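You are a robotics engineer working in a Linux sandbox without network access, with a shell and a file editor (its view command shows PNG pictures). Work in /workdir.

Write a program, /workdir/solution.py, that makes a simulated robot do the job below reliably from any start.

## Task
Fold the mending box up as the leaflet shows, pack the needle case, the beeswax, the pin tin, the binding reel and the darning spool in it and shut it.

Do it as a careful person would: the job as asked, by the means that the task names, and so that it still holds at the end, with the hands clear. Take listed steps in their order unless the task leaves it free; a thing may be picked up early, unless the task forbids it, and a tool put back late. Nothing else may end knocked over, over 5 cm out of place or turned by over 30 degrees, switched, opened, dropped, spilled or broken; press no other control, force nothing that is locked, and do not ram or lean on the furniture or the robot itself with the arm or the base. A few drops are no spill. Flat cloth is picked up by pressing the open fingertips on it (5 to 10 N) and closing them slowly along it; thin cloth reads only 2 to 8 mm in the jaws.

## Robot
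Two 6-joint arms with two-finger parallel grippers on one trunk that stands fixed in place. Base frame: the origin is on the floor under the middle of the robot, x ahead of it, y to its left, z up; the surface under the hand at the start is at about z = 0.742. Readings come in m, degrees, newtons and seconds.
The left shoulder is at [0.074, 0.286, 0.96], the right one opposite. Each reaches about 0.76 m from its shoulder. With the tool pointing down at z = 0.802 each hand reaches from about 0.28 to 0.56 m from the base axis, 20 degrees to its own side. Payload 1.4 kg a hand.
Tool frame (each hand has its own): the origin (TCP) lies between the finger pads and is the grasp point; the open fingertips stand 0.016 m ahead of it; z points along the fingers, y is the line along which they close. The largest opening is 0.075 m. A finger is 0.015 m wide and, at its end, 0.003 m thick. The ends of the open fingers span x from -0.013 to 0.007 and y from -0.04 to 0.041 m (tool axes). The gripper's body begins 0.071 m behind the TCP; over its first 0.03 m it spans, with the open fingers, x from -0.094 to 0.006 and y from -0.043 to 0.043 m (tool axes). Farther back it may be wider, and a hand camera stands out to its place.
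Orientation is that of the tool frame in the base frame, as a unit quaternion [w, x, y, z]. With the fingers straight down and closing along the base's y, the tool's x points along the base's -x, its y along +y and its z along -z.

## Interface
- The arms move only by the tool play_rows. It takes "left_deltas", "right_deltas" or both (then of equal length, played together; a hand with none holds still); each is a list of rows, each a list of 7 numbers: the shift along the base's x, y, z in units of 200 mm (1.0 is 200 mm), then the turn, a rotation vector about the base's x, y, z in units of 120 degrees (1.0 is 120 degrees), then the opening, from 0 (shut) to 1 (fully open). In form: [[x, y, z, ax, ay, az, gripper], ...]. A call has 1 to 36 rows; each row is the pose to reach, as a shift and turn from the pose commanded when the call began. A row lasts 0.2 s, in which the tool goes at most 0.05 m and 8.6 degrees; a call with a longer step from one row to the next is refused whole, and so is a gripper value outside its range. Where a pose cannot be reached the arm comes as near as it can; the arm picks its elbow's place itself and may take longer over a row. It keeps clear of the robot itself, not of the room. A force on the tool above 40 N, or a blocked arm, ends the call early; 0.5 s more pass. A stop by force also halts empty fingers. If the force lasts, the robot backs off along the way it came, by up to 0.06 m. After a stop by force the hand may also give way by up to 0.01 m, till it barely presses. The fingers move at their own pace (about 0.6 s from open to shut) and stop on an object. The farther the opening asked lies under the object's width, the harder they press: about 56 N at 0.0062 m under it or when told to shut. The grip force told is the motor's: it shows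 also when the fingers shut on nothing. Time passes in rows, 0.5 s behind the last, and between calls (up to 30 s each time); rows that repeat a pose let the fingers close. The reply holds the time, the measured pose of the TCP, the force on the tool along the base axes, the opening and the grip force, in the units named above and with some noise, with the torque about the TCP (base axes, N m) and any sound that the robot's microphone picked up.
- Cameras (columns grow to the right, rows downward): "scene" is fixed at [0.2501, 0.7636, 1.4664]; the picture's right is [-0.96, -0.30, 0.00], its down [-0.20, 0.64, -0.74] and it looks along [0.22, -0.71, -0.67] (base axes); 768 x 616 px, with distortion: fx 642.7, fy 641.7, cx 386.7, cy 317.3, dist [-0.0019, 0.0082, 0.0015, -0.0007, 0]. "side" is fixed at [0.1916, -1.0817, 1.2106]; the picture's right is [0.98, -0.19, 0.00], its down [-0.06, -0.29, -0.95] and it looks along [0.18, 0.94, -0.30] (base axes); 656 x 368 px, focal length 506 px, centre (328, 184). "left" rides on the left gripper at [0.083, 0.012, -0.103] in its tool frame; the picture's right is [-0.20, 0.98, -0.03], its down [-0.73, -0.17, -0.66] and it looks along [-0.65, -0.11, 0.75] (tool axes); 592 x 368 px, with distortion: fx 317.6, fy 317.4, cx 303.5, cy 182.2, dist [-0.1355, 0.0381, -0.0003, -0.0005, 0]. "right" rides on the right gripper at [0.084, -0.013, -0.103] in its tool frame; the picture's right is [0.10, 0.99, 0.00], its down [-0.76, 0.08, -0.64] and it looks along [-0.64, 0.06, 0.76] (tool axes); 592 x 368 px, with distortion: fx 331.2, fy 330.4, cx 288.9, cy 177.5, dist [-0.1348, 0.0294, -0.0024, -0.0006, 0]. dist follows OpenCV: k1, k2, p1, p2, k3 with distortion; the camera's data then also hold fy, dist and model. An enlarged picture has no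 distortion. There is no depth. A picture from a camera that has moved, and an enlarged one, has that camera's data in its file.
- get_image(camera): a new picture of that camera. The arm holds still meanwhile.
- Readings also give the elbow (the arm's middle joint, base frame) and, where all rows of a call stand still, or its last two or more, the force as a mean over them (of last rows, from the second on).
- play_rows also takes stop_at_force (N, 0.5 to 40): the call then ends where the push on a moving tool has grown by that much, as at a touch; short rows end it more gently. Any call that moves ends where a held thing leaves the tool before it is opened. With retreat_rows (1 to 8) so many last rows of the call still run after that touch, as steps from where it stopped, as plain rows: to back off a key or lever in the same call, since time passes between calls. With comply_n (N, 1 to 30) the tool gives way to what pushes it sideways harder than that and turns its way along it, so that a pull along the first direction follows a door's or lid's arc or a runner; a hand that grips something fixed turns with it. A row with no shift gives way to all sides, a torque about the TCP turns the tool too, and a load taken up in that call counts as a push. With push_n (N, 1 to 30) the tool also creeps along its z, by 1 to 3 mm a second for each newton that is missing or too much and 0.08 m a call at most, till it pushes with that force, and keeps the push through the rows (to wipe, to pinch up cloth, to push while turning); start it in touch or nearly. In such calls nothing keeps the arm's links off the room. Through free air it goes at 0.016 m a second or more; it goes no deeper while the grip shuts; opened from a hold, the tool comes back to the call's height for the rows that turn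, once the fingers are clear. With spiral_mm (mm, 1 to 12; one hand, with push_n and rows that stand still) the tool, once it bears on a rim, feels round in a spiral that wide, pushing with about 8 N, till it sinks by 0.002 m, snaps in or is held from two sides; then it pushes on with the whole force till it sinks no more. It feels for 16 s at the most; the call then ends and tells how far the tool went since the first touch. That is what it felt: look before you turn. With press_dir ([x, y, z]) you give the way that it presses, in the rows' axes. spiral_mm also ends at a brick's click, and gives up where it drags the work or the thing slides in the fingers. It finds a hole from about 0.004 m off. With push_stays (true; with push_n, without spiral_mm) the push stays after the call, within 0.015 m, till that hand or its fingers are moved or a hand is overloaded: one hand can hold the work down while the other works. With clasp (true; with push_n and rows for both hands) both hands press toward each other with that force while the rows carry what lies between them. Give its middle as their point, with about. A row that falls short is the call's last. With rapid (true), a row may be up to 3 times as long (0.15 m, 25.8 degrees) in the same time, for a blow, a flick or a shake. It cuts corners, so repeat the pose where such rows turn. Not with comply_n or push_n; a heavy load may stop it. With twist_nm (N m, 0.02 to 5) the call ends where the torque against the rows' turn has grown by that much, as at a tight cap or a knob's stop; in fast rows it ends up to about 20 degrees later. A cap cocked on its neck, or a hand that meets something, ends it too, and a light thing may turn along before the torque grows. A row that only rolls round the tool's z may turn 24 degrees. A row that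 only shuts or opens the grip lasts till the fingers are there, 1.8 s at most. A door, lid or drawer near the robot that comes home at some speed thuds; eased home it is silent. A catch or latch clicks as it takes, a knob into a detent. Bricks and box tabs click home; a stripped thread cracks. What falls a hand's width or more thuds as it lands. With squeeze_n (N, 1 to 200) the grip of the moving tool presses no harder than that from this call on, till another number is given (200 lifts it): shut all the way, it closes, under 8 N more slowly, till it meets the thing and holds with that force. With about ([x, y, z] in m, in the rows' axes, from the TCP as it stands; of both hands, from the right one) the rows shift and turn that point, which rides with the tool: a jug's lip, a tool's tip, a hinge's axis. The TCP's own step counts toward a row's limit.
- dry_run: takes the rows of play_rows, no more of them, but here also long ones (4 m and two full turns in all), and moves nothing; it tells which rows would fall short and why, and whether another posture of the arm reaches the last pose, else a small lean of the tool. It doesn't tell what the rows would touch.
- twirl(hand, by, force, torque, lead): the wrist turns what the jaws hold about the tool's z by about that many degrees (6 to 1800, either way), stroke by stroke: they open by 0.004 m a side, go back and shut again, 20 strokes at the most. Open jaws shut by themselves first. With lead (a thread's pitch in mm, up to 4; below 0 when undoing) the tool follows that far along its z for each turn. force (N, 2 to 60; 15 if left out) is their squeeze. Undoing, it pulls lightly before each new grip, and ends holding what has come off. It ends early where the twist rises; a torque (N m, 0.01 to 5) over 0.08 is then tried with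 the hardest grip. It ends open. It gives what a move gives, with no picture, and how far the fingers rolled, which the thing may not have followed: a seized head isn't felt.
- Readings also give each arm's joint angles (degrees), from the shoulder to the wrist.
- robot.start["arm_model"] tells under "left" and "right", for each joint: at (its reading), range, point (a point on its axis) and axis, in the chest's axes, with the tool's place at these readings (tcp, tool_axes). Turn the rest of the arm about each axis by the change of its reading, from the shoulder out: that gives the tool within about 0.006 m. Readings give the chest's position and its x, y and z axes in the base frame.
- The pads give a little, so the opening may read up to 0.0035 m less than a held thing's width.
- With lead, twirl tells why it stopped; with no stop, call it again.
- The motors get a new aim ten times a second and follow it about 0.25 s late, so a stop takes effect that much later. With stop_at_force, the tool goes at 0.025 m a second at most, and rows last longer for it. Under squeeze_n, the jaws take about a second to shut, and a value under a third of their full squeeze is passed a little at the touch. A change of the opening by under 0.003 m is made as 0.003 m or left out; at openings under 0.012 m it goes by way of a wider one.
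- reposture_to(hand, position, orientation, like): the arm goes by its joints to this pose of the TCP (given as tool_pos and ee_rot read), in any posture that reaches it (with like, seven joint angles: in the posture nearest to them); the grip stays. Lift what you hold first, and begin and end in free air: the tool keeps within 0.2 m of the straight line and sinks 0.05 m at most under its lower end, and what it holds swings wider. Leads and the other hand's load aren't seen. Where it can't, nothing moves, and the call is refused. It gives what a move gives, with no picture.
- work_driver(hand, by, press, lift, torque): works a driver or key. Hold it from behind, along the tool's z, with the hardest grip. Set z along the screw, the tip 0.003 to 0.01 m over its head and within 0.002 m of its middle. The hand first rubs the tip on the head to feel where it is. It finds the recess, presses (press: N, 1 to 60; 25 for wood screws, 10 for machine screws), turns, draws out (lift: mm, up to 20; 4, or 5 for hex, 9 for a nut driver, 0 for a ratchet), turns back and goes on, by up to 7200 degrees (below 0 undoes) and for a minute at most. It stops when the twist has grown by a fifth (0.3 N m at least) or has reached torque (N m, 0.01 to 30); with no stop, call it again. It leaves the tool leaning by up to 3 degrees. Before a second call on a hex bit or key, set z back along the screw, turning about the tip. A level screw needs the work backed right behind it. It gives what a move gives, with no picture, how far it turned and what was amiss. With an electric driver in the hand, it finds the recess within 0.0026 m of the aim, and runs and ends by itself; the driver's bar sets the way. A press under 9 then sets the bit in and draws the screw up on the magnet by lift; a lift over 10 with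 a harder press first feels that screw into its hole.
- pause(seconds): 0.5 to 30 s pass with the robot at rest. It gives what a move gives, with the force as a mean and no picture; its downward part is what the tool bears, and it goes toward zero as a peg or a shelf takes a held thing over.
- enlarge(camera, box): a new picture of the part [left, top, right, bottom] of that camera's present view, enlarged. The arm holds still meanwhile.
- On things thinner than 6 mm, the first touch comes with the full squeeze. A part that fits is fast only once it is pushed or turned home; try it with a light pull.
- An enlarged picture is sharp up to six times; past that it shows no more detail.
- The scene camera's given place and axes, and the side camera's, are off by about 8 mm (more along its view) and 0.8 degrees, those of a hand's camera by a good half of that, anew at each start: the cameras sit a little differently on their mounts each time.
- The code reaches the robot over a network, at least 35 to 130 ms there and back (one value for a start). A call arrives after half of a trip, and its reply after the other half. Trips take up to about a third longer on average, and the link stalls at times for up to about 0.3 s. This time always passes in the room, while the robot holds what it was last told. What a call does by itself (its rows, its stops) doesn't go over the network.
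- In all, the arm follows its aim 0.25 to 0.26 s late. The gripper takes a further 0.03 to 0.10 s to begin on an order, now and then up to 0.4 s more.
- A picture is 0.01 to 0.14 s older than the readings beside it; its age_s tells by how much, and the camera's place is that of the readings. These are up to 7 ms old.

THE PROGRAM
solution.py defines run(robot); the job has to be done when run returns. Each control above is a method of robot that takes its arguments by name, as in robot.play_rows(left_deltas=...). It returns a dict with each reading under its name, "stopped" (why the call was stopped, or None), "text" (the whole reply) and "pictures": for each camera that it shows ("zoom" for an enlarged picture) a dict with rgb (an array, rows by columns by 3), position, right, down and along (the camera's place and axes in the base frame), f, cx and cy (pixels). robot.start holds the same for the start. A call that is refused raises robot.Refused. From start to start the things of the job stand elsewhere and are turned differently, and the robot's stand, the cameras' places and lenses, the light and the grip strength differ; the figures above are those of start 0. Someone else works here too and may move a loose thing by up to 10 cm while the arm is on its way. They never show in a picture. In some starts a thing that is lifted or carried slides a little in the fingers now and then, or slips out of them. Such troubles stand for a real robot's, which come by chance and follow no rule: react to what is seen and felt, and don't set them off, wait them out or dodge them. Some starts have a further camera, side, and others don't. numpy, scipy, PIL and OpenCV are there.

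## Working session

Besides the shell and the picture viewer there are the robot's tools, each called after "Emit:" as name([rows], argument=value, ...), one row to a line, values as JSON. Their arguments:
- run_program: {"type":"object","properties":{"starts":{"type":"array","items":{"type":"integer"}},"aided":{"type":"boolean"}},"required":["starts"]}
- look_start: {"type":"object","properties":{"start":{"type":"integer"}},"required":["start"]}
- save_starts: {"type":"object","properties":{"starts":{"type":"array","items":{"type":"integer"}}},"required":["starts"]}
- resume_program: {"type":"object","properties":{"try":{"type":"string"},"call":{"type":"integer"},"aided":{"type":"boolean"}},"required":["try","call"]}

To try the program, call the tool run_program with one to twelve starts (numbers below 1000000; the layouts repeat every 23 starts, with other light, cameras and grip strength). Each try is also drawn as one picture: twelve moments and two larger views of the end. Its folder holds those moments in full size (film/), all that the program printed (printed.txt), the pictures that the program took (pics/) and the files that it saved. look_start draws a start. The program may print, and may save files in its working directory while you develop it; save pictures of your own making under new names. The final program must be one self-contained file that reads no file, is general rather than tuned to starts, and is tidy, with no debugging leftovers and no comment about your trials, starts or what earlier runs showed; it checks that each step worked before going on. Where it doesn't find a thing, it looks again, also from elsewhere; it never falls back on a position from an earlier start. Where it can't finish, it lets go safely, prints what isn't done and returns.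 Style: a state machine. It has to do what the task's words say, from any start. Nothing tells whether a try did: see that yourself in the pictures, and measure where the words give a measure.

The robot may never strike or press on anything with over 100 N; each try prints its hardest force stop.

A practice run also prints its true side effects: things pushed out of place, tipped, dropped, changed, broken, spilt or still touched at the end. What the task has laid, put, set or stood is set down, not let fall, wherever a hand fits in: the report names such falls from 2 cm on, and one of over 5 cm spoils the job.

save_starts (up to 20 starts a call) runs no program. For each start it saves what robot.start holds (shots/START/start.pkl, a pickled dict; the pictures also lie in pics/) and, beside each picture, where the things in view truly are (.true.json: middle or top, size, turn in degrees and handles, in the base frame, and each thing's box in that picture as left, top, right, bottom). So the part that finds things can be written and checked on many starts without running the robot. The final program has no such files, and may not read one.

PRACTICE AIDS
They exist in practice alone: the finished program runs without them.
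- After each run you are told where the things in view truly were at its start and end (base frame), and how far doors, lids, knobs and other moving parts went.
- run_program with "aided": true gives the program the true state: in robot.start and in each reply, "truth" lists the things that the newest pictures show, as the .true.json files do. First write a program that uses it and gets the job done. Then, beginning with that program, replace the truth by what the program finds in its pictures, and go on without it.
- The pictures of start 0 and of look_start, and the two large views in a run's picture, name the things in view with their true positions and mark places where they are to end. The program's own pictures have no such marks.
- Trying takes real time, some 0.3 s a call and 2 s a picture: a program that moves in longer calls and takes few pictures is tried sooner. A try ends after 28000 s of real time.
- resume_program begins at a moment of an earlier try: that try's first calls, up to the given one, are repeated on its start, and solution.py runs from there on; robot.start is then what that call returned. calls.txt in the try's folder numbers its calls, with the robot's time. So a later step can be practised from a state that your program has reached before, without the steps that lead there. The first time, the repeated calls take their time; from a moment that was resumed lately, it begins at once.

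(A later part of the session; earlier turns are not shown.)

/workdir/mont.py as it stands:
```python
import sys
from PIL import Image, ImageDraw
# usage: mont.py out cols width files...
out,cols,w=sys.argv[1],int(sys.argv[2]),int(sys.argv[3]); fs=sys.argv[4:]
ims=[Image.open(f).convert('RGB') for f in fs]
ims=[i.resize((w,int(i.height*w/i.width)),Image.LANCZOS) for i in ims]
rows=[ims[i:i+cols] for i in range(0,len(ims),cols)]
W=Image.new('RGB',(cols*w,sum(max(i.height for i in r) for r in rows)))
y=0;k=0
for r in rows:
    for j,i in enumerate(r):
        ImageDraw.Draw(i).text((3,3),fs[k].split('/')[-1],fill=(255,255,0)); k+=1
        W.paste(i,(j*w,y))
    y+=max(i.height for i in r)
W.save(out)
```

Emit:
run_program(starts=[318,319,320,321,322,323,324,325,326,327])

```text
start 318: the program ran to its end; ended at 1620 s after 890 calls; force stops 0; side effects: none; picture: runs/076_start318/film.png
truly, at the start (base frame, m): mending box middle [0.388, 0.129, 0.747], turned -101.0 degrees; needle case middle [0.606, -0.18, 0.763], turned -46.0 degrees; mending box inside top [0.39, 0.128, 0.748], turned -101.0 degrees; beeswax middle [0.555, -0.248, 0.763], turned -33.0 degrees; pin tin middle [0.486, -0.229, 0.764], turned 47.0 degrees; binding reel middle [0.425, -0.123, 0.764], turned -127.0 degrees; darning spool middle [0.509, -0.139, 0.768], turned 8.0 degrees; mending box right front ear middle [0.268, 0.037, 0.747], turned to -0.0 degrees (shut 90.0, open 0.0); mending box front wall middle [0.292, 0.147, 0.747], turned to -0.0 degrees (shut 90.0, open 0.0); mending box wall top middle [0.267, 0.152, 0.747], turned to -0.0 degrees (shut 90.0, open 0.0); mending box inner wall middle [0.243, 0.157, 0.747], turned to 0.0 degrees (shut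 90.0, open 0.0); mending box right side middle [0.367, 0.018, 0.747], turned to 0.0 degrees (shut 90.0, open 0.0); mending box left front ear middle [0.312, 0.259, 0.747], turned to -0.0 degrees (shut 90.0, open 0.0); mending box right back ear middle [0.463, -0.001, 0.747], turned to 0.0 degrees (shut 90.0, open 0.0); mending box back wall middle [0.485, 0.11, 0.747], turned to -0.0 degrees (shut 90.0, open 0.0); mending box left side middle [0.41, 0.24, 0.747], turned to 0.0 degrees (shut 90.0, open 0.0)
truly, at the end (base frame, m): mending box middle [0.373, 0.202, 0.747], turned -143.0 degrees; needle case middle [0.378, 0.203, 0.757], turned 38.0 degrees; mending box inside top [0.374, 0.201, 0.748], turned -143.0 degrees; beeswax middle [0.355, 0.151, 0.758], turned -24.0 degrees; mending box wall top middle [0.328, 0.261, 0.79], turned to 85.6 degrees (shut 90.0, open 0.0); mending box front wall middle [0.326, 0.263, 0.768], turned to 89.3 degrees (shut 90.0, open 0.0); mending box right front ear middle [0.277, 0.221, 0.768], turned to 89.5 degrees (shut 90.0, open 0.0); mending box inner wall middle [0.33, 0.258, 0.769], turned to 93.4 degrees (shut 90.0, open 0.0); mending box lid flap middle [0.333, 0.254, 0.768], turned to 85.0 degrees (shut 90.0, open 0.0); mending box left front ear middle [0.379, 0.3, 0.768], turned to 89.5 degrees (shut 90.0, open 0.0)
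truly, parts that move: mending box right front ear turns from 90 (shut) to 0 (open) degrees: -0 at the start, -9.1 to 148.2 on the way, 89.5 at the end; mending box front wall turns from 90 (shut) to 0 (open) degrees: -0 at the start, -0 to 91.4 on the way, 89.3 at the end; mending box wall top turns from 90 (shut) to 0 (open) degrees: -0 at the start, -0 to 98.2 on the way, 85.6 at the end; mending box inner wall turns from 90 (shut) to 0 (open) degrees: 0 at the start, 0 to 108.9 on the way, 93.4 at the end; mending box right side turns from 90 (shut) to 0 (open) degrees: 0 at the start, 0 to 141.8 on the way, 89.4 at the end; mending box left front ear turns from 90 (shut) to 0 (open) degrees: -0 at the start, -18.4 to 153.4 on the way, 89.5 at the end; mending box right back ear turns from 90 (shut) to 0 (open) degrees: 0 at the start, -12.2 to 150.8 on the way, 89.4 at the end; mending box back wall turns from 90 (shut) to 0 (open) degrees: -0 at the start, -1.1 to 90.6 on the way, 87.2 at the end
The box is folded, packed and shut.

start 319: the program ran to its end; ended at 1620 s after 929 calls; force stops 0; side effects: none; picture: runs/076_start319/film.png
truly, at the start (base frame, m): mending box middle [0.35, 0.143, 0.74], turned -74.0 degrees; needle case middle [0.394, -0.136, 0.756], turned 169.0 degrees; mending box inside top [0.351, 0.143, 0.741], turned -74.0 degrees; beeswax middle [0.368, -0.085, 0.757], turned 19.0 degrees; pin tin middle [0.448, -0.064, 0.758], turned 161.0 degrees; binding reel middle [0.544, -0.154, 0.758], turned 10.0 degrees; darning spool middle [0.461, -0.145, 0.762], turned 82.0 degrees; mending box front wall middle [0.255, 0.116, 0.74], turned to -0.0 degrees (shut 90.0, open 0.0); mending box wall top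 middle [0.231, 0.109, 0.74], turned to -0.0 degrees (shut 90.0, open 0.0); mending box inner wall middle [0.208, 0.103, 0.74], turned to -0.0 degrees (shut 90.0, open 0.0); mending box left side middle [0.319, 0.252, 0.74], turned to 0.0 degrees (shut 90.0, open 0.0); mending box left front ear middle [0.223, 0.224, 0.74], turned to -0.0 degrees (shut 90.0, open 0.0); mending box right side middle [0.381, 0.034, 0.74], turned to 0.0 degrees (shut 90.0, open 0.0); mending box right front ear middle [0.284, 0.007, 0.74], turned to -0.0 degrees (shut 90.0, open 0.0); mending box back wall middle [0.444, 0.17, 0.74], turned to -0.0 degrees (shut 90.0, open 0.0); mending box left back ear middle [0.413, 0.278, 0.74], turned to 0.0 degrees (shut 90.0, open 0.0)
truly, at the end (base frame, m): mending box middle [0.39, 0.209, 0.74], turned -135.0 degrees; mending box inside top [0.391, 0.208, 0.741], turned -135.0 degrees; beeswax middle [0.448, 0.216, 0.751], turned 75.0 degrees; pin tin middle [0.403, 0.258, 0.752], turned -153.0 degrees; binding reel middle [0.389, 0.207, 0.752], turned -64.0 degrees; mending box wall top middle [0.338, 0.261, 0.784], turned to 81.4 degrees (shut 90.0, open 0.0); mending box front wall middle [0.335, 0.263, 0.762], turned to 89.4 degrees (shut 90.0, open 0.0); mending box inner wall middle [0.34, 0.258, 0.763], turned to 97.6 degrees (shut 90.0, open 0.0); mending box left front ear middle [0.384, 0.306, 0.762], turned to 89.5 degrees (shut 90.0, open 0.0); mending box lid flap middle [0.344, 0.255, 0.762], turned to 85.6 degrees (shut 90.0, open 0.0); mending box right front ear middle [0.292, 0.215, 0.762], turned to 89.5 degrees (shut 90.0, open 0.0); mending box lid middle [0.395, 0.204, 0.781], turned to 94.1 degrees (shut 90.0, open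 0.0); mending box left side middle [0.455, 0.274, 0.762], turned to 89.4 degrees (shut 90.0, open 0.0); mending box left lid wing middle [0.455, 0.267, 0.765], turned to 88.0 degrees (shut 90.0, open 0.0); mending box right side middle [0.325, 0.144, 0.762], turned to 89.4 degrees (shut 90.0, open 0.0); mending box right lid wing middle [0.331, 0.144, 0.765], turned to 87.4 degrees (shut 90.0, open 0.0)
truly, parts that move: mending box front wall turns from 90 (shut) to 0 (open) degrees: -0 at the start, -0.4 to 90.9 on the way, 89.4 at the end; mending box wall top turns from 90 (shut) to 0 (open) degrees: -0 at the start, -0 to 98.2 on the way, 81.4 at the end; mending box inner wall turns from 90 (shut) to 0 (open) degrees: -0 at the start, -0 to 109.5 on the way, 97.6 at the end; mending box left side turns from 90 (shut) to 0 (open) degrees: 0 at the start, 0 to 145.1 on the way, 89.4 at the end; mending box left front ear turns from 90 (shut) to 0 (open) degrees: -0 at the start, -20.6 to 154.1 on the way, 89.5 at the end; mending box right side turns from 90 (shut) to 0 (open) degrees: 0 at the start, 0 to 141.9 on the way, 89.4 at the end; mending box right front ear turns from 90 (shut) to 0 (open) degrees: -0 at the start, -9.2 to 150 on the way, 89.5 at the end; mending box back wall turns from 90 (shut) to 0 (open) degrees: -0 at the start, -1.8 to 90.7 on the way, 87.4 at the end
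The box is folded, packed and shut.

start 320: the program ran to its end; ended at 1658 s after 973 calls; force stops 0; side effects: none; picture: runs/076_start320/film.png
truly, at the start (base frame, m): mending box middle [0.307, 0.325, 0.74], turned -86.0 degrees; needle case middle [0.523, -0.055, 0.757], turned 166.0 degrees; mending box inside top [0.309, 0.326, 0.741], turned -86.0 degrees; beeswax middle [0.425, -0.105, 0.757], turned 150.0 degrees; pin tin middle [0.404, -0.001, 0.758], turned 119.0 degrees; binding reel middle [0.428, 0.043, 0.756], turned -106.0 degrees; darning spool middle [0.508, -0.005, 0.762], turned -179.0 degrees; mending box right side middle [0.314, 0.213, 0.74], turned to 0.0 degrees (shut 90.0, open 0.0); mending box back wall middle [0.405, 0.332, 0.74], turned to -0.0 degrees (shut 90.0, open 0.0); mending box front wall middle [0.209, 0.319, 0.74], turned to -0.0 degrees (shut 90.0, open 0.0); mending box right back ear middle [0.412, 0.219, 0.74], turned to 0.0 degrees (shut 90.0, open 0.0); mending box wall top middle [0.184, 0.317, 0.74], turned to -0.0 degrees (shut 90.0, open 0.0); mending box right front ear middle [0.214, 0.206, 0.74], turned to -0.0 degrees (shut 90.0, open 0.0); mending box left side middle [0.3, 0.438, 0.74], turned to 0.0 degrees (shut 90.0, open 0.0); mending box inner wall middle [0.16, 0.316, 0.74], turned to 0.0 degrees (shut 90.0, open 0.0); mending box left back ear middle [0.397, 0.444, 0.74], turned to 0.0 degrees (shut 90.0, open 0.0)
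truly, at the end (base frame, m): mending box middle [0.389, 0.251, 0.74], turned -146.0 degrees; needle case middle [0.395, 0.247, 0.751], turned 89.0 degrees; mending box inside top [0.39, 0.249, 0.741], turned -146.0 degrees; beeswax middle [0.358, 0.197, 0.751], turned -176.0 degrees; pin tin middle [0.333, 0.245, 0.753], turned 54.0 degrees; binding reel middle [0.443, 0.25, 0.751], turned 104.0 degrees; darning spool middle [0.411, 0.297, 0.756], turned -118.0 degrees; mending box wall top middle [0.347, 0.311, 0.783], turned to 80.8 degrees (shut 90.0, open 0.0); mending box right front ear middle [0.294, 0.275, 0.762], turned to 89.5 degrees (shut 90.0, open 0.0); mending box front wall middle [0.346, 0.314, 0.761], turned to 89.4 degrees (shut 90.0, open 0.0); mending box inner wall middle [0.35, 0.308, 0.763], turned to 98.1 degrees (shut 90.0, open 0.0); mending box lid flap middle [0.352, 0.305, 0.761], turned to 85.0 degrees (shut 90.0, open 0.0); mending box left front ear middle [0.401, 0.348, 0.762], turned to 89.5 degrees (shut 90.0, open 0.0); mending box lid middle [0.393, 0.245, 0.78], turned to 94.6 degrees (shut 90.0, open 0.0); mending box right side middle [0.313, 0.199, 0.761], turned to 89.5 degrees (shut 90.0, open 0.0); mending box right lid wing middle [0.319, 0.198, 0.764], turned to 88.4 degrees (shut 90.0, open 0.0)
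truly, parts that move: mending box right side turns from 90 (shut) to 0 (open) degrees: 0 at the start, -0.8 to 145.1 on the way, 89.5 at the end; mending box back wall turns from 90 (shut) to 0 (open) degrees: -0 at the start, -1.2 to 90.6 on the way, 87.2 at the end; mending box front wall turns from 90 (shut) to 0 (open) degrees: -0 at the start, -0 to 90.8 on the way, 89.4 at the end; mending box right back ear turns from 90 (shut) to 0 (open) degrees: 0 at the start, -17.3 to 153.2 on the way, 89.6 at the end; mending box wall top turns from 90 (shut) to 0 (open) degrees: -0 at the start, -0 to 98.4 on the way, 80.8 at the end; mending box right front ear turns from 90 (shut) to 0 (open) degrees: -0 at the start, -8.7 to 159.2 on the way, 89.5 at the end; mending box left side turns from 90 (shut) to 0 (open) degrees: 0 at the start, -1.2 to 145.5 on the way, 89.5 at the end; mending box inner wall turns from 90 (shut) to 0 (open) degrees: 0 at the start, 0 to 110 on the way, 98.1 at the end
The box is folded, packed and shut.

start 321: the program ran to its end; ended at 1722 s after 971 calls; force stops 0; side effects: none; picture: runs/076_start321/film.png
truly, at the start (base frame, m): mending box middle [0.345, 0.325, 0.742], turned -40.0 degrees; needle case middle [0.536, 0.024, 0.76], turned -130.0 degrees; mending box inside top [0.346, 0.326, 0.744], turned -40.0 degrees; beeswax middle [0.569, -0.059, 0.761], turned -64.0 degrees; pin tin middle [0.484, -0.066, 0.76], turned 91.0 degrees; binding reel middle [0.414, -0.052, 0.76], turned -169.0 degrees; darning spool middle [0.463, 0.018, 0.766], turned 148.0 degrees; mending box inner wall middle [0.25, 0.212, 0.742], turned to 0.0 degrees (shut 90.0, open 0.0); mending box wall top middle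 [0.266, 0.231, 0.742], turned to -0.0 degrees (shut 90.0, open 0.0); mending box front wall middle [0.282, 0.25, 0.742], turned to -0.0 degrees (shut 90.0, open 0.0); mending box right front ear middle [0.367, 0.175, 0.742], turned to -0.0 degrees (shut 90.0, open 0.0); mending box left front ear middle [0.194, 0.321, 0.742], turned to -0.0 degrees (shut 90.0, open 0.0); mending box right side middle [0.431, 0.252, 0.742], turned to 0.0 degrees (shut 90.0, open 0.0); mending box left side middle [0.259, 0.398, 0.742], turned to 0.0 degrees (shut 90.0, open 0.0); mending box back wall middle [0.409, 0.4, 0.742], turned to -0.0 degrees (shut 90.0, open 0.0); mending box right back ear middle [0.494, 0.327, 0.742], turned to 0.0 degrees (shut 90.0, open 0.0)
truly, at the end (base frame, m): mending box middle [0.381, 0.354, 0.742], turned -160.0 degrees; needle case middle [0.415, 0.395, 0.754], turned -40.0 degrees; mending box inside top [0.382, 0.352, 0.744], turned -160.0 degrees; beeswax middle [0.373, 0.347, 0.755], turned 20.0 degrees; pin tin middle [0.342, 0.306, 0.754], turned -174.0 degrees; binding reel middle [0.434, 0.342, 0.753], turned -149.0 degrees; darning spool middle [0.332, 0.364, 0.759], turned -86.0 degrees; mending box right front ear middle [0.295, 0.401, 0.764], turned to 89.5 degrees (shut 90.0, open 0.0); mending box wall top middle [0.356, 0.423, 0.786], turned to 80.4 degrees (shut 90.0, open 0.0); mending box right side middle [0.295, 0.323, 0.764], turned to 89.4 degrees (shut 90.0, open 0.0); mending box right lid wing middle [0.3, 0.32, 0.767], turned to 88.2 degrees (shut 90.0, open 0.0); mending box front wall middle [0.355, 0.426, 0.764], turned to 89.4 degrees (shut 90.0, open 0.0); mending box inner wall middle [0.357, 0.419, 0.765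], turned to 98.5 degrees (shut 90.0, open 0.0); mending box lid flap middle [0.359, 0.415, 0.764], turned to 85.2 degrees (shut 90.0, open 0.0); mending box lid middle [0.383, 0.347, 0.783], turned to 94.4 degrees (shut 90.0, open 0.0); mending box left front ear middle [0.417, 0.445, 0.764], turned to 89.5 degrees (shut 90.0, open 0.0)
truly, parts that move: mending box inner wall turns from 90 (shut) to 0 (open) degrees: 0 at the start, 0 to 110.1 on the way, 98.5 at the end; mending box wall top turns from 90 (shut) to 0 (open) degrees: -0 at the start, -0.1 to 98.1 on the way, 80.4 at the end; mending box front wall turns from 90 (shut) to 0 (open) degrees: -0 at the start, -0.3 to 90.8 on the way, 89.4 at the end; mending box right front ear turns from 90 (shut) to 0 (open) degrees: -0 at the start, -7.3 to 150.5 on the way, 89.5 at the end; mending box left front ear turns from 90 (shut) to 0 (open) degrees: -0 at the start, -21.4 to 150.6 on the way, 89.5 at the end; mending box right side turns from 90 (shut) to 0 (open) degrees: 0 at the start, -0.1 to 144.3 on the way, 89.4 at the end; mending box left side turns from 90 (shut) to 0 (open) degrees: 0 at the start, -0.4 to 145.4 on the way, 89.4 at the end; mending box back wall turns from 90 (shut) to 0 (open) degrees: -0 at the start, -1.2 to 90.6 on the way, 87.2 at the end
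The box is folded, packed and shut.

start 322: the program ran to its end; ended at 1510 s after 870 calls; force stops 0; side effects: none; picture: runs/076_start322/film.png
truly, at the start (base frame, m): mending box middle [0.393, 0.149, 0.744], turned -24.0 degrees; needle case middle [0.455, -0.146, 0.759], turned -168.0 degrees; mending box inside top [0.394, 0.15, 0.745], turned -24.0 degrees; beeswax middle [0.452, -0.228, 0.761], turned 29.0 degrees; pin tin middle [0.549, -0.106, 0.761], turned 166.0 degrees; binding reel middle [0.601, -0.211, 0.762], turned 114.0 degrees; darning spool middle [0.553, -0.208, 0.765], turned -119.0 degrees; mending box left front ear middle [0.25, 0.102, 0.744], turned to -0.0 degrees (shut 90.0, open 0.0); mending box front wall middle [0.354, 0.059, 0.744], turned to -0.0 degrees (shut 90.0, open 0.0); mending box wall top middle [0.344, 0.036, 0.744], turned to -0.0 degrees (shut 90.0, open 0.0); mending box left side middle [0.29, 0.194, 0.744], turned to 0.0 degrees (shut 90.0, open 0.0); mending box inner wall middle [0.334, 0.013, 0.744], turned to 0.0 degrees (shut 90.0, open 0.0); mending box left back ear middle [0.329, 0.283, 0.744], turned to 0.0 degrees (shut 90.0, open 0.0); mending box right front ear middle [0.457, 0.012, 0.744], turned to -0.0 degrees (shut 90.0, open 0.0); mending box back wall middle [0.433, 0.239, 0.744], turned to -0.0 degrees (shut 90.0, open 0.0); mending box right side middle [0.497, 0.103, 0.744], turned to 0.0 degrees (shut 90.0, open 0.0)
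truly, at the end (base frame, m): mending box middle [0.343, 0.076, 0.744], turned -16.0 degrees; needle case middle [0.308, 0.122, 0.754], turned -107.0 degrees; mending box inside top [0.343, 0.078, 0.745], turned -16.0 degrees; beeswax middle [0.395, 0.093, 0.755], turned -166.0 degrees; pin tin middle [0.297, 0.066, 0.755], turned 45.0 degrees; binding reel middle [0.344, 0.079, 0.756], turned -66.0 degrees; darning spool middle [0.38, 0.039, 0.759], turned -60.0 degrees; mending box left back ear middle [0.298, 0.165, 0.766], turned to 89.3 degrees (shut 90.0, open 0.0); mending box back wall middle [0.364, 0.151, 0.766], turned to 87.2 degrees (shut 90.0, open 0.0); mending box left lid wing middle [0.26, 0.104, 0.768], turned to 87.4 degrees (shut 90.0, open 0.0); mending box left side middle [0.255, 0.101, 0.766], turned to 89.4 degrees (shut 90.0, open 0.0); mending box lid middle [0.345, 0.083, 0.785], turned to 94.5 degrees (shut 90.0, open 0.0)
truly, parts that move: mending box left front ear turns from 90 (shut) to 0 (open) degrees: -0 at the start, -0.9 to 148.8 on the way, 89.6 at the end; mending box front wall turns from 90 (shut) to 0 (open) degrees: -0 at the start, -0 to 91 on the way, 89.5 at the end; mending box wall top turns from 90 (shut) to 0 (open) degrees: -0 at the start, -0 to 98.4 on the way, 82.8 at the end; mending box left side turns from 90 (shut) to 0 (open) degrees: 0 at the start, 0 to 142.9 on the way, 89.4 at the end; mending box inner wall turns from 90 (shut) to 0 (open) degrees: 0 at the start, 0 to 109.4 on the way, 97.8 at the end; mending box left back ear turns from 90 (shut) to 0 (open) degrees: 0 at the start, -11.6 to 152.3 on the way, 89.3 at the end; mending box right front ear turns from 90 (shut) to 0 (open) degrees: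 -0 at the start, -6.8 to 155 on the way, 89.6 at the end; mending box back wall turns from 90 (shut) to 0 (open) degrees: -0 at the start, -1.2 to 90.6 on the way, 87.2 at the end
The box is folded, packed and shut.

start 323: the program ran to its end; ended at 1500 s after 851 calls; force stops 0; side effects: none; picture: runs/076_start323/film.png
truly, at the start (base frame, m): mending box middle [0.425, 0.214, 0.738], turned -47.0 degrees; needle case middle [0.459, -0.127, 0.755], turned -149.0 degrees; mending box inside top [0.427, 0.215, 0.739], turned -47.0 degrees; beeswax middle [0.55, -0.17, 0.756], turned -160.0 degrees; pin tin middle [0.466, -0.257, 0.757], turned -167.0 degrees; binding reel middle [0.387, -0.276, 0.755], turned -175.0 degrees; darning spool middle [0.426, -0.221, 0.759], turned -54.0 degrees; notions board middle [0.459, -0.215, 0.741], turned 142.0 degrees; mending box inner wall middle [0.317, 0.113, 0.738], turned to 0.0 degrees (shut 90.0, open 0.0); mending box wall top middle [0.335, 0.13, 0.738], turned to -0.0 degrees (shut 90.0, open 0.0); mending box front wall middle [0.353, 0.147, 0.738], turned to -0.0 degrees (shut 90.0, open 0.0); mending box left front ear middle [0.275, 0.228, 0.738], turned to -0.0 degrees (shut 90.0, open 0.0); mending box right front ear middle [0.429, 0.063, 0.738], turned to -0.0 degrees (shut 90.0, open 0.0); mending box left side middle [0.348, 0.297, 0.738], turned to 0.0 degrees (shut 90.0, open 0.0); mending box right side middle [0.502, 0.131, 0.738], turned to 0.0 degrees (shut 90.0, open 0.0); mending box back wall middle [0.497, 0.281, 0.738], turned to -0.0 degrees (shut 90.0, open 0.0)
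truly, at the end (base frame, m): mending box middle [0.341, -0.011, 0.738], turned -20.0 degrees; needle case middle [0.288, -0.018, 0.749], turned -79.0 degrees; mending box inside top [0.342, -0.009, 0.739], turned -20.0 degrees; beeswax middle [0.339, -0.006, 0.75], turned -19.0 degrees; pin tin middle [0.394, 0.006, 0.751], turned 99.0 degrees; binding reel middle [0.306, 0.036, 0.749], turned -60.0 degrees; darning spool middle [0.375, -0.05, 0.754], turned 76.0 degrees; notions board middle [0.459, -0.215, 0.741], turned 142.0 degrees; mending box wall top middle [0.316, -0.08, 0.782], turned to 81.7 degrees (shut 90.0, open 0.0)
truly, parts that move: mending box inner wall turns from 90 (shut) to 0 (open) degrees: 0 at the start, 0 to 109.5 on the way, 98.8 at the end; mending box wall top turns from 90 (shut) to 0 (open) degrees: -0 at the start, -0 to 98.1 on the way, 81.7 at the end; mending box front wall turns from 90 (shut) to 0 (open) degrees: -0 at the start, -0 to 90.8 on the way, 89.5 at the end; mending box left front ear turns from 90 (shut) to 0 (open) degrees: -0 at the start, -19 to 156.2 on the way, 89.6 at the end; mending box right front ear turns from 90 (shut) to 0 (open) degrees: -0 at the start, -8.3 to 150.5 on the way, 89.6 at the end; mending box left side turns from 90 (shut) to 0 (open) degrees: 0 at the start, 0 to 144.5 on the way, 89.3 at the end; mending box right side turns from 90 (shut) to 0 (open) degrees: 0 at the start, 0 to 144.8 on the way, 89.3 at the end; mending box back wall turns from 90 (shut) to 0 (open) degrees: -0 at the start, -1.1 to 90.6 on the way, 87.2 at the end
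The box is folded, packed and shut.

start 324: the program ran to its end; ended at 1615 s after 922 calls; force stops 0; side effects: none; picture: runs/076_start324/film.png
truly, at the start (base frame, m): mending box middle [0.414, 0.161, 0.747], turned -82.0 degrees; needle case middle [0.581, -0.021, 0.763], turned 46.0 degrees; mending box inside top [0.416, 0.161, 0.749], turned -82.0 degrees; beeswax middle [0.478, -0.058, 0.764], turned -92.0 degrees; pin tin middle [0.568, -0.206, 0.764], turned -148.0 degrees; binding reel middle [0.56, -0.127, 0.764], turned -40.0 degrees; darning spool middle [0.475, -0.13, 0.768], turned 173.0 degrees; mending box front wall middle [0.317, 0.147, 0.747], turned to -0.0 degrees (shut 90.0, open 0.0); mending box wall top middle [0.292, 0.144, 0.747], turned to -0.0 degrees (shut 90.0, open 0.0); mending box inner wall middle [0.268, 0.14, 0.747], turned to -0.0 degrees (shut 90.0, open 0.0); mending box right front ear middle [0.331, 0.035, 0.747], turned to -0.0 degrees (shut 90.0, open 0.0); mending box right side middle [0.43, 0.049, 0.747], turned to 0.0 degrees (shut 90.0, open 0.0); mending box left front ear middle [0.299, 0.259, 0.747], turned to -0.0 degrees (shut 90.0, open 0.0); mending box left side middle [0.398, 0.273, 0.747], turned to 0.0 degrees (shut 90.0, open 0.0); mending box back wall middle [0.511, 0.175, 0.747], turned to -0.0 degrees (shut 90.0, open 0.0); mending box right back ear middle [0.527, 0.063, 0.747], turned to 0.0 degrees (shut 90.0, open 0.0)
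truly, at the end (base frame, m): mending box middle [0.425, 0.209, 0.747], turned -142.0 degrees; needle case middle [0.433, 0.2, 0.757], turned 38.0 degrees; mending box inside top [0.426, 0.208, 0.749], turned -142.0 degrees; beeswax middle [0.481, 0.211, 0.758], turned -81.0 degrees; pin tin middle [0.409, 0.156, 0.759], turned -46.0 degrees; binding reel middle [0.371, 0.207, 0.759], turned -178.0 degrees; darning spool middle [0.445, 0.258, 0.763], turned 124.0 degrees; mending box wall top middle [0.379, 0.267, 0.791], turned to 80.3 degrees (shut 90.0, open 0.0); mending box front wall middle [0.377, 0.27, 0.769], turned to 89.4 degrees (shut 90.0, open 0.0); mending box right front ear middle [0.329, 0.227, 0.769], turned to 89.5 degrees (shut 90.0, open 0.0); mending box inner wall middle [0.382, 0.264, 0.77], turned to 98.6 degrees (shut 90.0, open 0.0); mending box lid flap middle [0.384, 0.261, 0.77], turned to 85.3 degrees (shut 90.0, open 0.0); mending box left front ear middle [0.43, 0.307, 0.769], turned to 89.5 degrees (shut 90.0, open 0.0); mending box lid middle [0.429, 0.204, 0.789], turned to 94.3 degrees (shut 90.0, open 0.0); mending box right side middle [0.353, 0.153, 0.769], turned to 89.4 degrees (shut 90.0, open 0.0); mending box right lid wing middle [0.359, 0.152, 0.772], turned to 88.5 degrees (shut 90.0, open 0.0)
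truly, parts that move: mending box front wall turns from 90 (shut) to 0 (open) degrees: -0 at the start, -0.3 to 90.7 on the way, 89.4 at the end; mending box wall top turns from 90 (shut) to 0 (open) degrees: -0 at the start, -0 to 98.6 on the way, 80.3 at the end; mending box inner wall turns from 90 (shut) to 0 (open) degrees: -0 at the start, -0 to 109.2 on the way, 98.6 at the end; mending box right front ear turns from 90 (shut) to 0 (open) degrees: -0 at the start, -7.2 to 151.2 on the way, 89.5 at the end; mending box right side turns from 90 (shut) to 0 (open) degrees: 0 at the start, 0 to 144.4 on the way, 89.4 at the end; mending box left front ear turns from 90 (shut) to 0 (open) degrees: -0 at the start, -19.1 to 154.2 on the way, 89.5 at the end; mending box left side turns from 90 (shut) to 0 (open) degrees: 0 at the start, 0 to 144.5 on the way, 89.4 at the end; mending box back wall turns from 90 (shut) to 0 (open) degrees: -0 at the start, -12.7 to 90.6 on the way, 87.2 at the end
The box is folded, packed and shut.

start 325: the program ran to its end; ended at 1456 s after 841 calls; force stops 0; side effects: none; picture: runs/076_start325/film.png
truly, at the start (base frame, m): mending box middle [0.521, 0.168, 0.736], turned 2.0 degrees; needle case middle [0.527, -0.095, 0.752], turned 167.0 degrees; mending box inside top [0.52, 0.17, 0.737], turned 2.0 degrees; beeswax middle [0.573, -0.188, 0.754], turned -68.0 degrees; pin tin middle [0.375, -0.163, 0.754], turned -6.0 degrees; binding reel middle [0.472, -0.232, 0.753], turned 135.0 degrees; darning spool middle [0.439, -0.115, 0.759], turned -66.0 degrees; mending box left side middle [0.407, 0.164, 0.736], turned to 0.0 degrees (shut 90.0, open 0.0); mending box left back ear middle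 [0.404, 0.261, 0.736], turned to 0.0 degrees (shut 90.0, open 0.0); mending box left front ear middle [0.412, 0.063, 0.736], turned to -0.0 degrees (shut 90.0, open 0.0); notions board middle [0.486, -0.16, 0.739], turned 91.0 degrees; mending box front wall middle [0.525, 0.07, 0.736], turned to -0.0 degrees (shut 90.0, open 0.0); mending box back wall middle [0.517, 0.266, 0.736], turned to -0.0 degrees (shut 90.0, open 0.0); mending box wall top middle [0.526, 0.045, 0.736], turned to -0.0 degrees (shut 90.0, open 0.0); mending box left lid wing middle [0.41, 0.358, 0.736], turned to 0.0 degrees (shut 90.0, open 0.0); mending box inner wall middle [0.526, 0.021, 0.736], turned to 0.0 degrees (shut 90.0, open 0.0)
truly, at the end (base frame, m): mending box middle [0.331, 0.093, 0.736], turned -13.0 degrees; needle case middle [0.294, 0.134, 0.746], turned -163.0 degrees; mending box inside top [0.331, 0.095, 0.737], turned -13.0 degrees; beeswax middle [0.33, 0.095, 0.748], turned -13.0 degrees; pin tin middle [0.371, 0.057, 0.748], turned 176.0 degrees; binding reel middle [0.388, 0.111, 0.747], turned 122.0 degrees; darning spool middle [0.284, 0.078, 0.753], turned -63.0 degrees; mending box left back ear middle [0.282, 0.18, 0.757], turned to 89.4 degrees (shut 90.0, open 0.0); mending box back wall middle [0.348, 0.169, 0.757], turned to 87.1 degrees (shut 90.0, open 0.0); mending box left lid wing middle [0.247, 0.117, 0.761], turned to 87.4 degrees (shut 90.0, open 0.0); mending box left side middle [0.242, 0.113, 0.757], turned to 89.4 degrees (shut 90.0, open 0.0); mending box lid middle [0.333, 0.1, 0.777], turned to 94.2 degrees (shut 90.0, open 0.0); mending box right back ear middle [0.413, 0.149, 0.757], turned to 89.4 degrees (shut 90.0, open 0.0)
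truly, parts that move: mending box left side turns from 90 (shut) to 0 (open) degrees: 0 at the start, 0 to 142.6 on the way, 89.4 at the end; mending box left back ear turns from 90 (shut) to 0 (open) degrees: 0 at the start, -11.4 to 152.2 on the way, 89.4 at the end; mending box left front ear turns from 90 (shut) to 0 (open) degrees: -0 at the start, -13.6 to 144.3 on the way, 89.5 at the end; mending box front wall turns from 90 (shut) to 0 (open) degrees: -0 at the start, -2 to 91 on the way, 89.4 at the end; mending box back wall turns from 90 (shut) to 0 (open) degrees: -0 at the start, -1.1 to 90.6 on the way, 87.1 at the end; mending box wall top turns from 90 (shut) to 0 (open) degrees: -0 at the start, -0 to 97.7 on the way, 80.6 at the end; mending box left lid wing turns from 90 (shut) to 0 (open) degrees: 0 at the start, 0 to 142 on the way, 87.4 at the end; mending box inner wall turns from 90 (shut) to 0 (open) degrees: 0 at the start, -0.1 to 110.2 on the way, 98.3 at the end
The box is folded, packed and shut.

start 326: the program ran to its end; ended at 1568 s after 852 calls; force stops 0; side effects: none; picture: runs/076_start326/film.png
truly, at the start (base frame, m): mending box middle [0.367, 0.274, 0.735], turned 1.0 degrees; needle case middle [0.273, -0.091, 0.752], turned 73.0 degrees; mending box inside top [0.367, 0.275, 0.737], turned 1.0 degrees; beeswax middle [0.277, -0.023, 0.753], turned -98.0 degrees; pin tin middle [0.341, -0.011, 0.753], turned 164.0 degrees; binding reel middle [0.41, -0.056, 0.752], turned 134.0 degrees; darning spool middle [0.352, -0.092, 0.757], turned -117.0 degrees; notions board middle [0.332, -0.057, 0.738], turned -95.0 degrees; mending box front wall middle [0.369, 0.175, 0.735], turned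 to -0.0 degrees (shut 90.0, open 0.0); mending box wall top middle [0.369, 0.15, 0.735], turned to -0.0 degrees (shut 90.0, open 0.0); mending box inner wall middle [0.37, 0.126, 0.735], turned to 0.0 degrees (shut 90.0, open 0.0); mending box left front ear middle [0.256, 0.171, 0.735], turned to -0.0 degrees (shut 90.0, open 0.0); mending box right front ear middle [0.482, 0.175, 0.735], turned to -0.0 degrees (shut 90.0, open 0.0); mending box left side middle [0.254, 0.272, 0.735], turned to 0.0 degrees (shut 90.0, open 0.0); mending box right side middle [0.481, 0.275, 0.735], turned to 0.0 degrees (shut 90.0, open 0.0); mending box back wall middle [0.366, 0.372, 0.735], turned to -0.0 degrees (shut 90.0, open 0.0)
truly, at the end (base frame, m): mending box middle [0.371, 0.37, 0.735], turned -158.0 degrees; needle case middle [0.342, 0.32, 0.745], turned 143.0 degrees; mending box inside top [0.371, 0.369, 0.737], turned -158.0 degrees; beeswax middle [0.425, 0.359, 0.746], turned 23.0 degrees; pin tin middle [0.402, 0.411, 0.747], turned -128.0 degrees; binding reel middle [0.37, 0.368, 0.746], turned 126.0 degrees; darning spool middle [0.318, 0.377, 0.751], turned 56.0 degrees; mending box right front ear middle [0.283, 0.413, 0.757], turned to 89.5 degrees (shut 90.0, open 0.0); mending box wall top middle [0.343, 0.438, 0.779], turned to 80.2 degrees (shut 90.0, open 0.0); mending box right side middle [0.286, 0.335, 0.757], turned to 89.2 degrees (shut 90.0, open 0.0); mending box right lid wing middle [0.291, 0.333, 0.761], turned to 88.1 degrees (shut 90.0, open 0.0); mending box front wall middle [0.342, 0.441, 0.757], turned to 89.4 degrees (shut 90.0, open 0.0); mending box inner wall middle [0.344, 0.435, 0.758], turned to 98.7 degrees (shut 90.0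, open 0.0); mending box lid flap middle [0.346, 0.43, 0.759], turned to 85.8 degrees (shut 90.0, open 0.0); mending box lid middle [0.373, 0.364, 0.777], turned to 93.7 degrees (shut 90.0, open 0.0); mending box left front ear middle [0.403, 0.463, 0.757], turned to 89.5 degrees (shut 90.0, open 0.0)
truly, parts that move: mending box front wall turns from 90 (shut) to 0 (open) degrees: -0 at the start, -0.1 to 90.9 on the way, 89.4 at the end; mending box wall top turns from 90 (shut) to 0 (open) degrees: -0 at the start, -0 to 98.5 on the way, 80.2 at the end; mending box inner wall turns from 90 (shut) to 0 (open) degrees: 0 at the start, 0 to 109.6 on the way, 98.7 at the end; mending box left front ear turns from 90 (shut) to 0 (open) degrees: -0 at the start, -18.7 to 157.3 on the way, 89.5 at the end; mending box right front ear turns from 90 (shut) to 0 (open) degrees: -0 at the start, -7.8 to 157.1 on the way, 89.5 at the end; mending box left side turns from 90 (shut) to 0 (open) degrees: 0 at the start, -0.4 to 144.3 on the way, 89.2 at the end; mending box right side turns from 90 (shut) to 0 (open) degrees: 0 at the start, -0.2 to 144.5 on the way, 89.2 at the end; mending box back wall turns from 90 (shut) to 0 (open) degrees: -0 at the start, -1.2 to 90.6 on the way, 87.1 at the end
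The box is folded, packed and shut.

start 327: the program ran to its end; ended at 1612 s after 934 calls; force stops 0; side effects: none; picture: runs/076_start327/film.png
truly, at the start (base frame, m): mending box middle [0.474, 0.218, 0.745], turned 27.0 degrees; needle case middle [0.493, -0.106, 0.762], turned -141.0 degrees; mending box inside top [0.473, 0.219, 0.747], turned 27.0 degrees; beeswax middle [0.534, -0.01, 0.764], turned 18.0 degrees; pin tin middle [0.614, -0.088, 0.763], turned 70.0 degrees; binding reel middle [0.604, -0.172, 0.764], turned 165.0 degrees; darning spool middle [0.537, -0.165, 0.77], turned -41.0 degrees; mending box left side middle [0.374, 0.165, 0.745], turned to 0.0 degrees (shut 90.0, open 0.0); mending box left back ear middle [0.329, 0.252, 0.745], turned to 0.0 degrees (shut 90.0, open 0.0); mending box left front ear middle [0.42, 0.076, 0.745], turned to -0.0 degrees (shut 90.0, open 0.0); mending box left lid wing middle [0.293, 0.342, 0.745], turned to 0.0 degrees (shut 90.0, open 0.0); mending box back wall middle [0.429, 0.305, 0.745], turned to -0.0 degrees (shut 90.0, open 0.0); mending box front wall middle [0.519, 0.13, 0.745], turned to -0.0 degrees (shut 90.0, open 0.0); mending box wall top middle [0.531, 0.108, 0.745], turned to -0.0 degrees (shut 90.0, open 0.0); mending box inner wall middle [0.542, 0.086, 0.745], turned to 0.0 degrees (shut 90.0, open 0.0); mending box lid middle [0.386, 0.387, 0.745], turned to 0.0 degrees (shut 90.0, open 0.0)
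truly, at the end (base frame, m): mending box middle [0.388, 0.159, 0.745], turned -138.0 degrees; needle case middle [0.406, 0.211, 0.755], turned -138.0 degrees; mending box inside top [0.389, 0.158, 0.747], turned -138.0 degrees; beeswax middle [0.375, 0.103, 0.757], turned 43.0 degrees; pin tin middle [0.388, 0.155, 0.757], turned 113.0 degrees; binding reel middle [0.443, 0.167, 0.758], turned 175.0 degrees; darning spool middle [0.335, 0.151, 0.763], turned -59.0 degrees; mending box wall top middle [0.339, 0.213, 0.789], turned to 80.6 degrees (shut 90.0, open 0.0); mending box left front ear middle [0.386, 0.257, 0.767], turned to 89.5 degrees (shut 90.0, open 0.0); mending box front wall middle [0.336, 0.215, 0.767], turned to 89.4 degrees (shut 90.0, open 0.0); mending box inner wall middle [0.341, 0.21, 0.768], turned to 98.3 degrees (shut 90.0, open 0.0); mending box lid flap middle [0.344, 0.207, 0.767], turned to 85.2 degrees (shut 90.0, open 0.0); mending box right front ear middle [0.291, 0.169, 0.767], turned to 89.5 degrees (shut 90.0, open 0.0); mending box lid middle [0.393, 0.154, 0.787], turned to 94.3 degrees (shut 90.0, open 0.0); mending box left side middle [0.456, 0.221, 0.767], turned to 89.4 degrees (shut 90.0, open 0.0); mending box left lid wing middle [0.456, 0.214, 0.77], turned to 88.5 degrees (shut 90.0, open 0.0)
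truly, parts that move: mending box left side turns from 90 (shut) to 0 (open) degrees: 0 at the start, -0.4 to 145 on the way, 89.4 at the end; mending box left back ear turns from 90 (shut) to 0 (open) degrees: 0 at the start, -17.4 to 148.6 on the way, 89.5 at the end; mending box left front ear turns from 90 (shut) to 0 (open) degrees: -0 at the start, -8.6 to 154.8 on the way, 89.5 at the end; mending box left lid wing turns from 90 (shut) to 0 (open) degrees: 0 at the start, 0 to 149 on the way, 88.5 at the end; mending box back wall turns from 90 (shut) to 0 (open) degrees: -0 at the start, -1.1 to 90.6 on the way, 87.2 at the end; mending box front wall turns from 90 (shut) to 0 (open) degrees: -0 at the start, -0 to 90.8 on the way, 89.4 at the end; mending box wall top turns from 90 (shut) to 0 (open) degrees: -0 at the start, -0 to 98.2 on the way, 80.6 at the end; mending box inner wall turns from 90 (shut) to 0 (open) degrees: 0 at the start, 0 to 110.1 on the way, 98.3 at the end
The box is folded, packed and shut.
```

```bash
cd /workdir && cp solution.py solution_076.py && ls runs/076_start318/film && python3 mont.py /tmp/m.png 4 480 $(for s in 318 319 320 321 322 323 324 325 326 327; do ls runs/076_start$s/film/11_*.png | head -1; done) && for s in 318 319 320 321 322 323 324 325 326 327; do echo "$s: $(cat runs/076_start$s/printed.txt)"; done
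```

```text
00_0s.png
01_42s.png
02_82s.png
03_167s.png
04_265s.png
05_380s.png
06_588s.png
07_770s.png
08_951s.png
09_1175s.png
10_1377s.png
11_1620s.png
318: The box is folded, packed and shut.
319: The box is folded, packed and shut.
320: The box is folded, packed and shut.
321: The box is folded, packed and shut.
322: The box is folded, packed and shut.
323: The box is folded, packed and shut.
324: The box is folded, packed and shut.
325: The box is folded, packed and shut.
326: The box is folded, packed and shut.
327: The box is folded, packed and shut.
```

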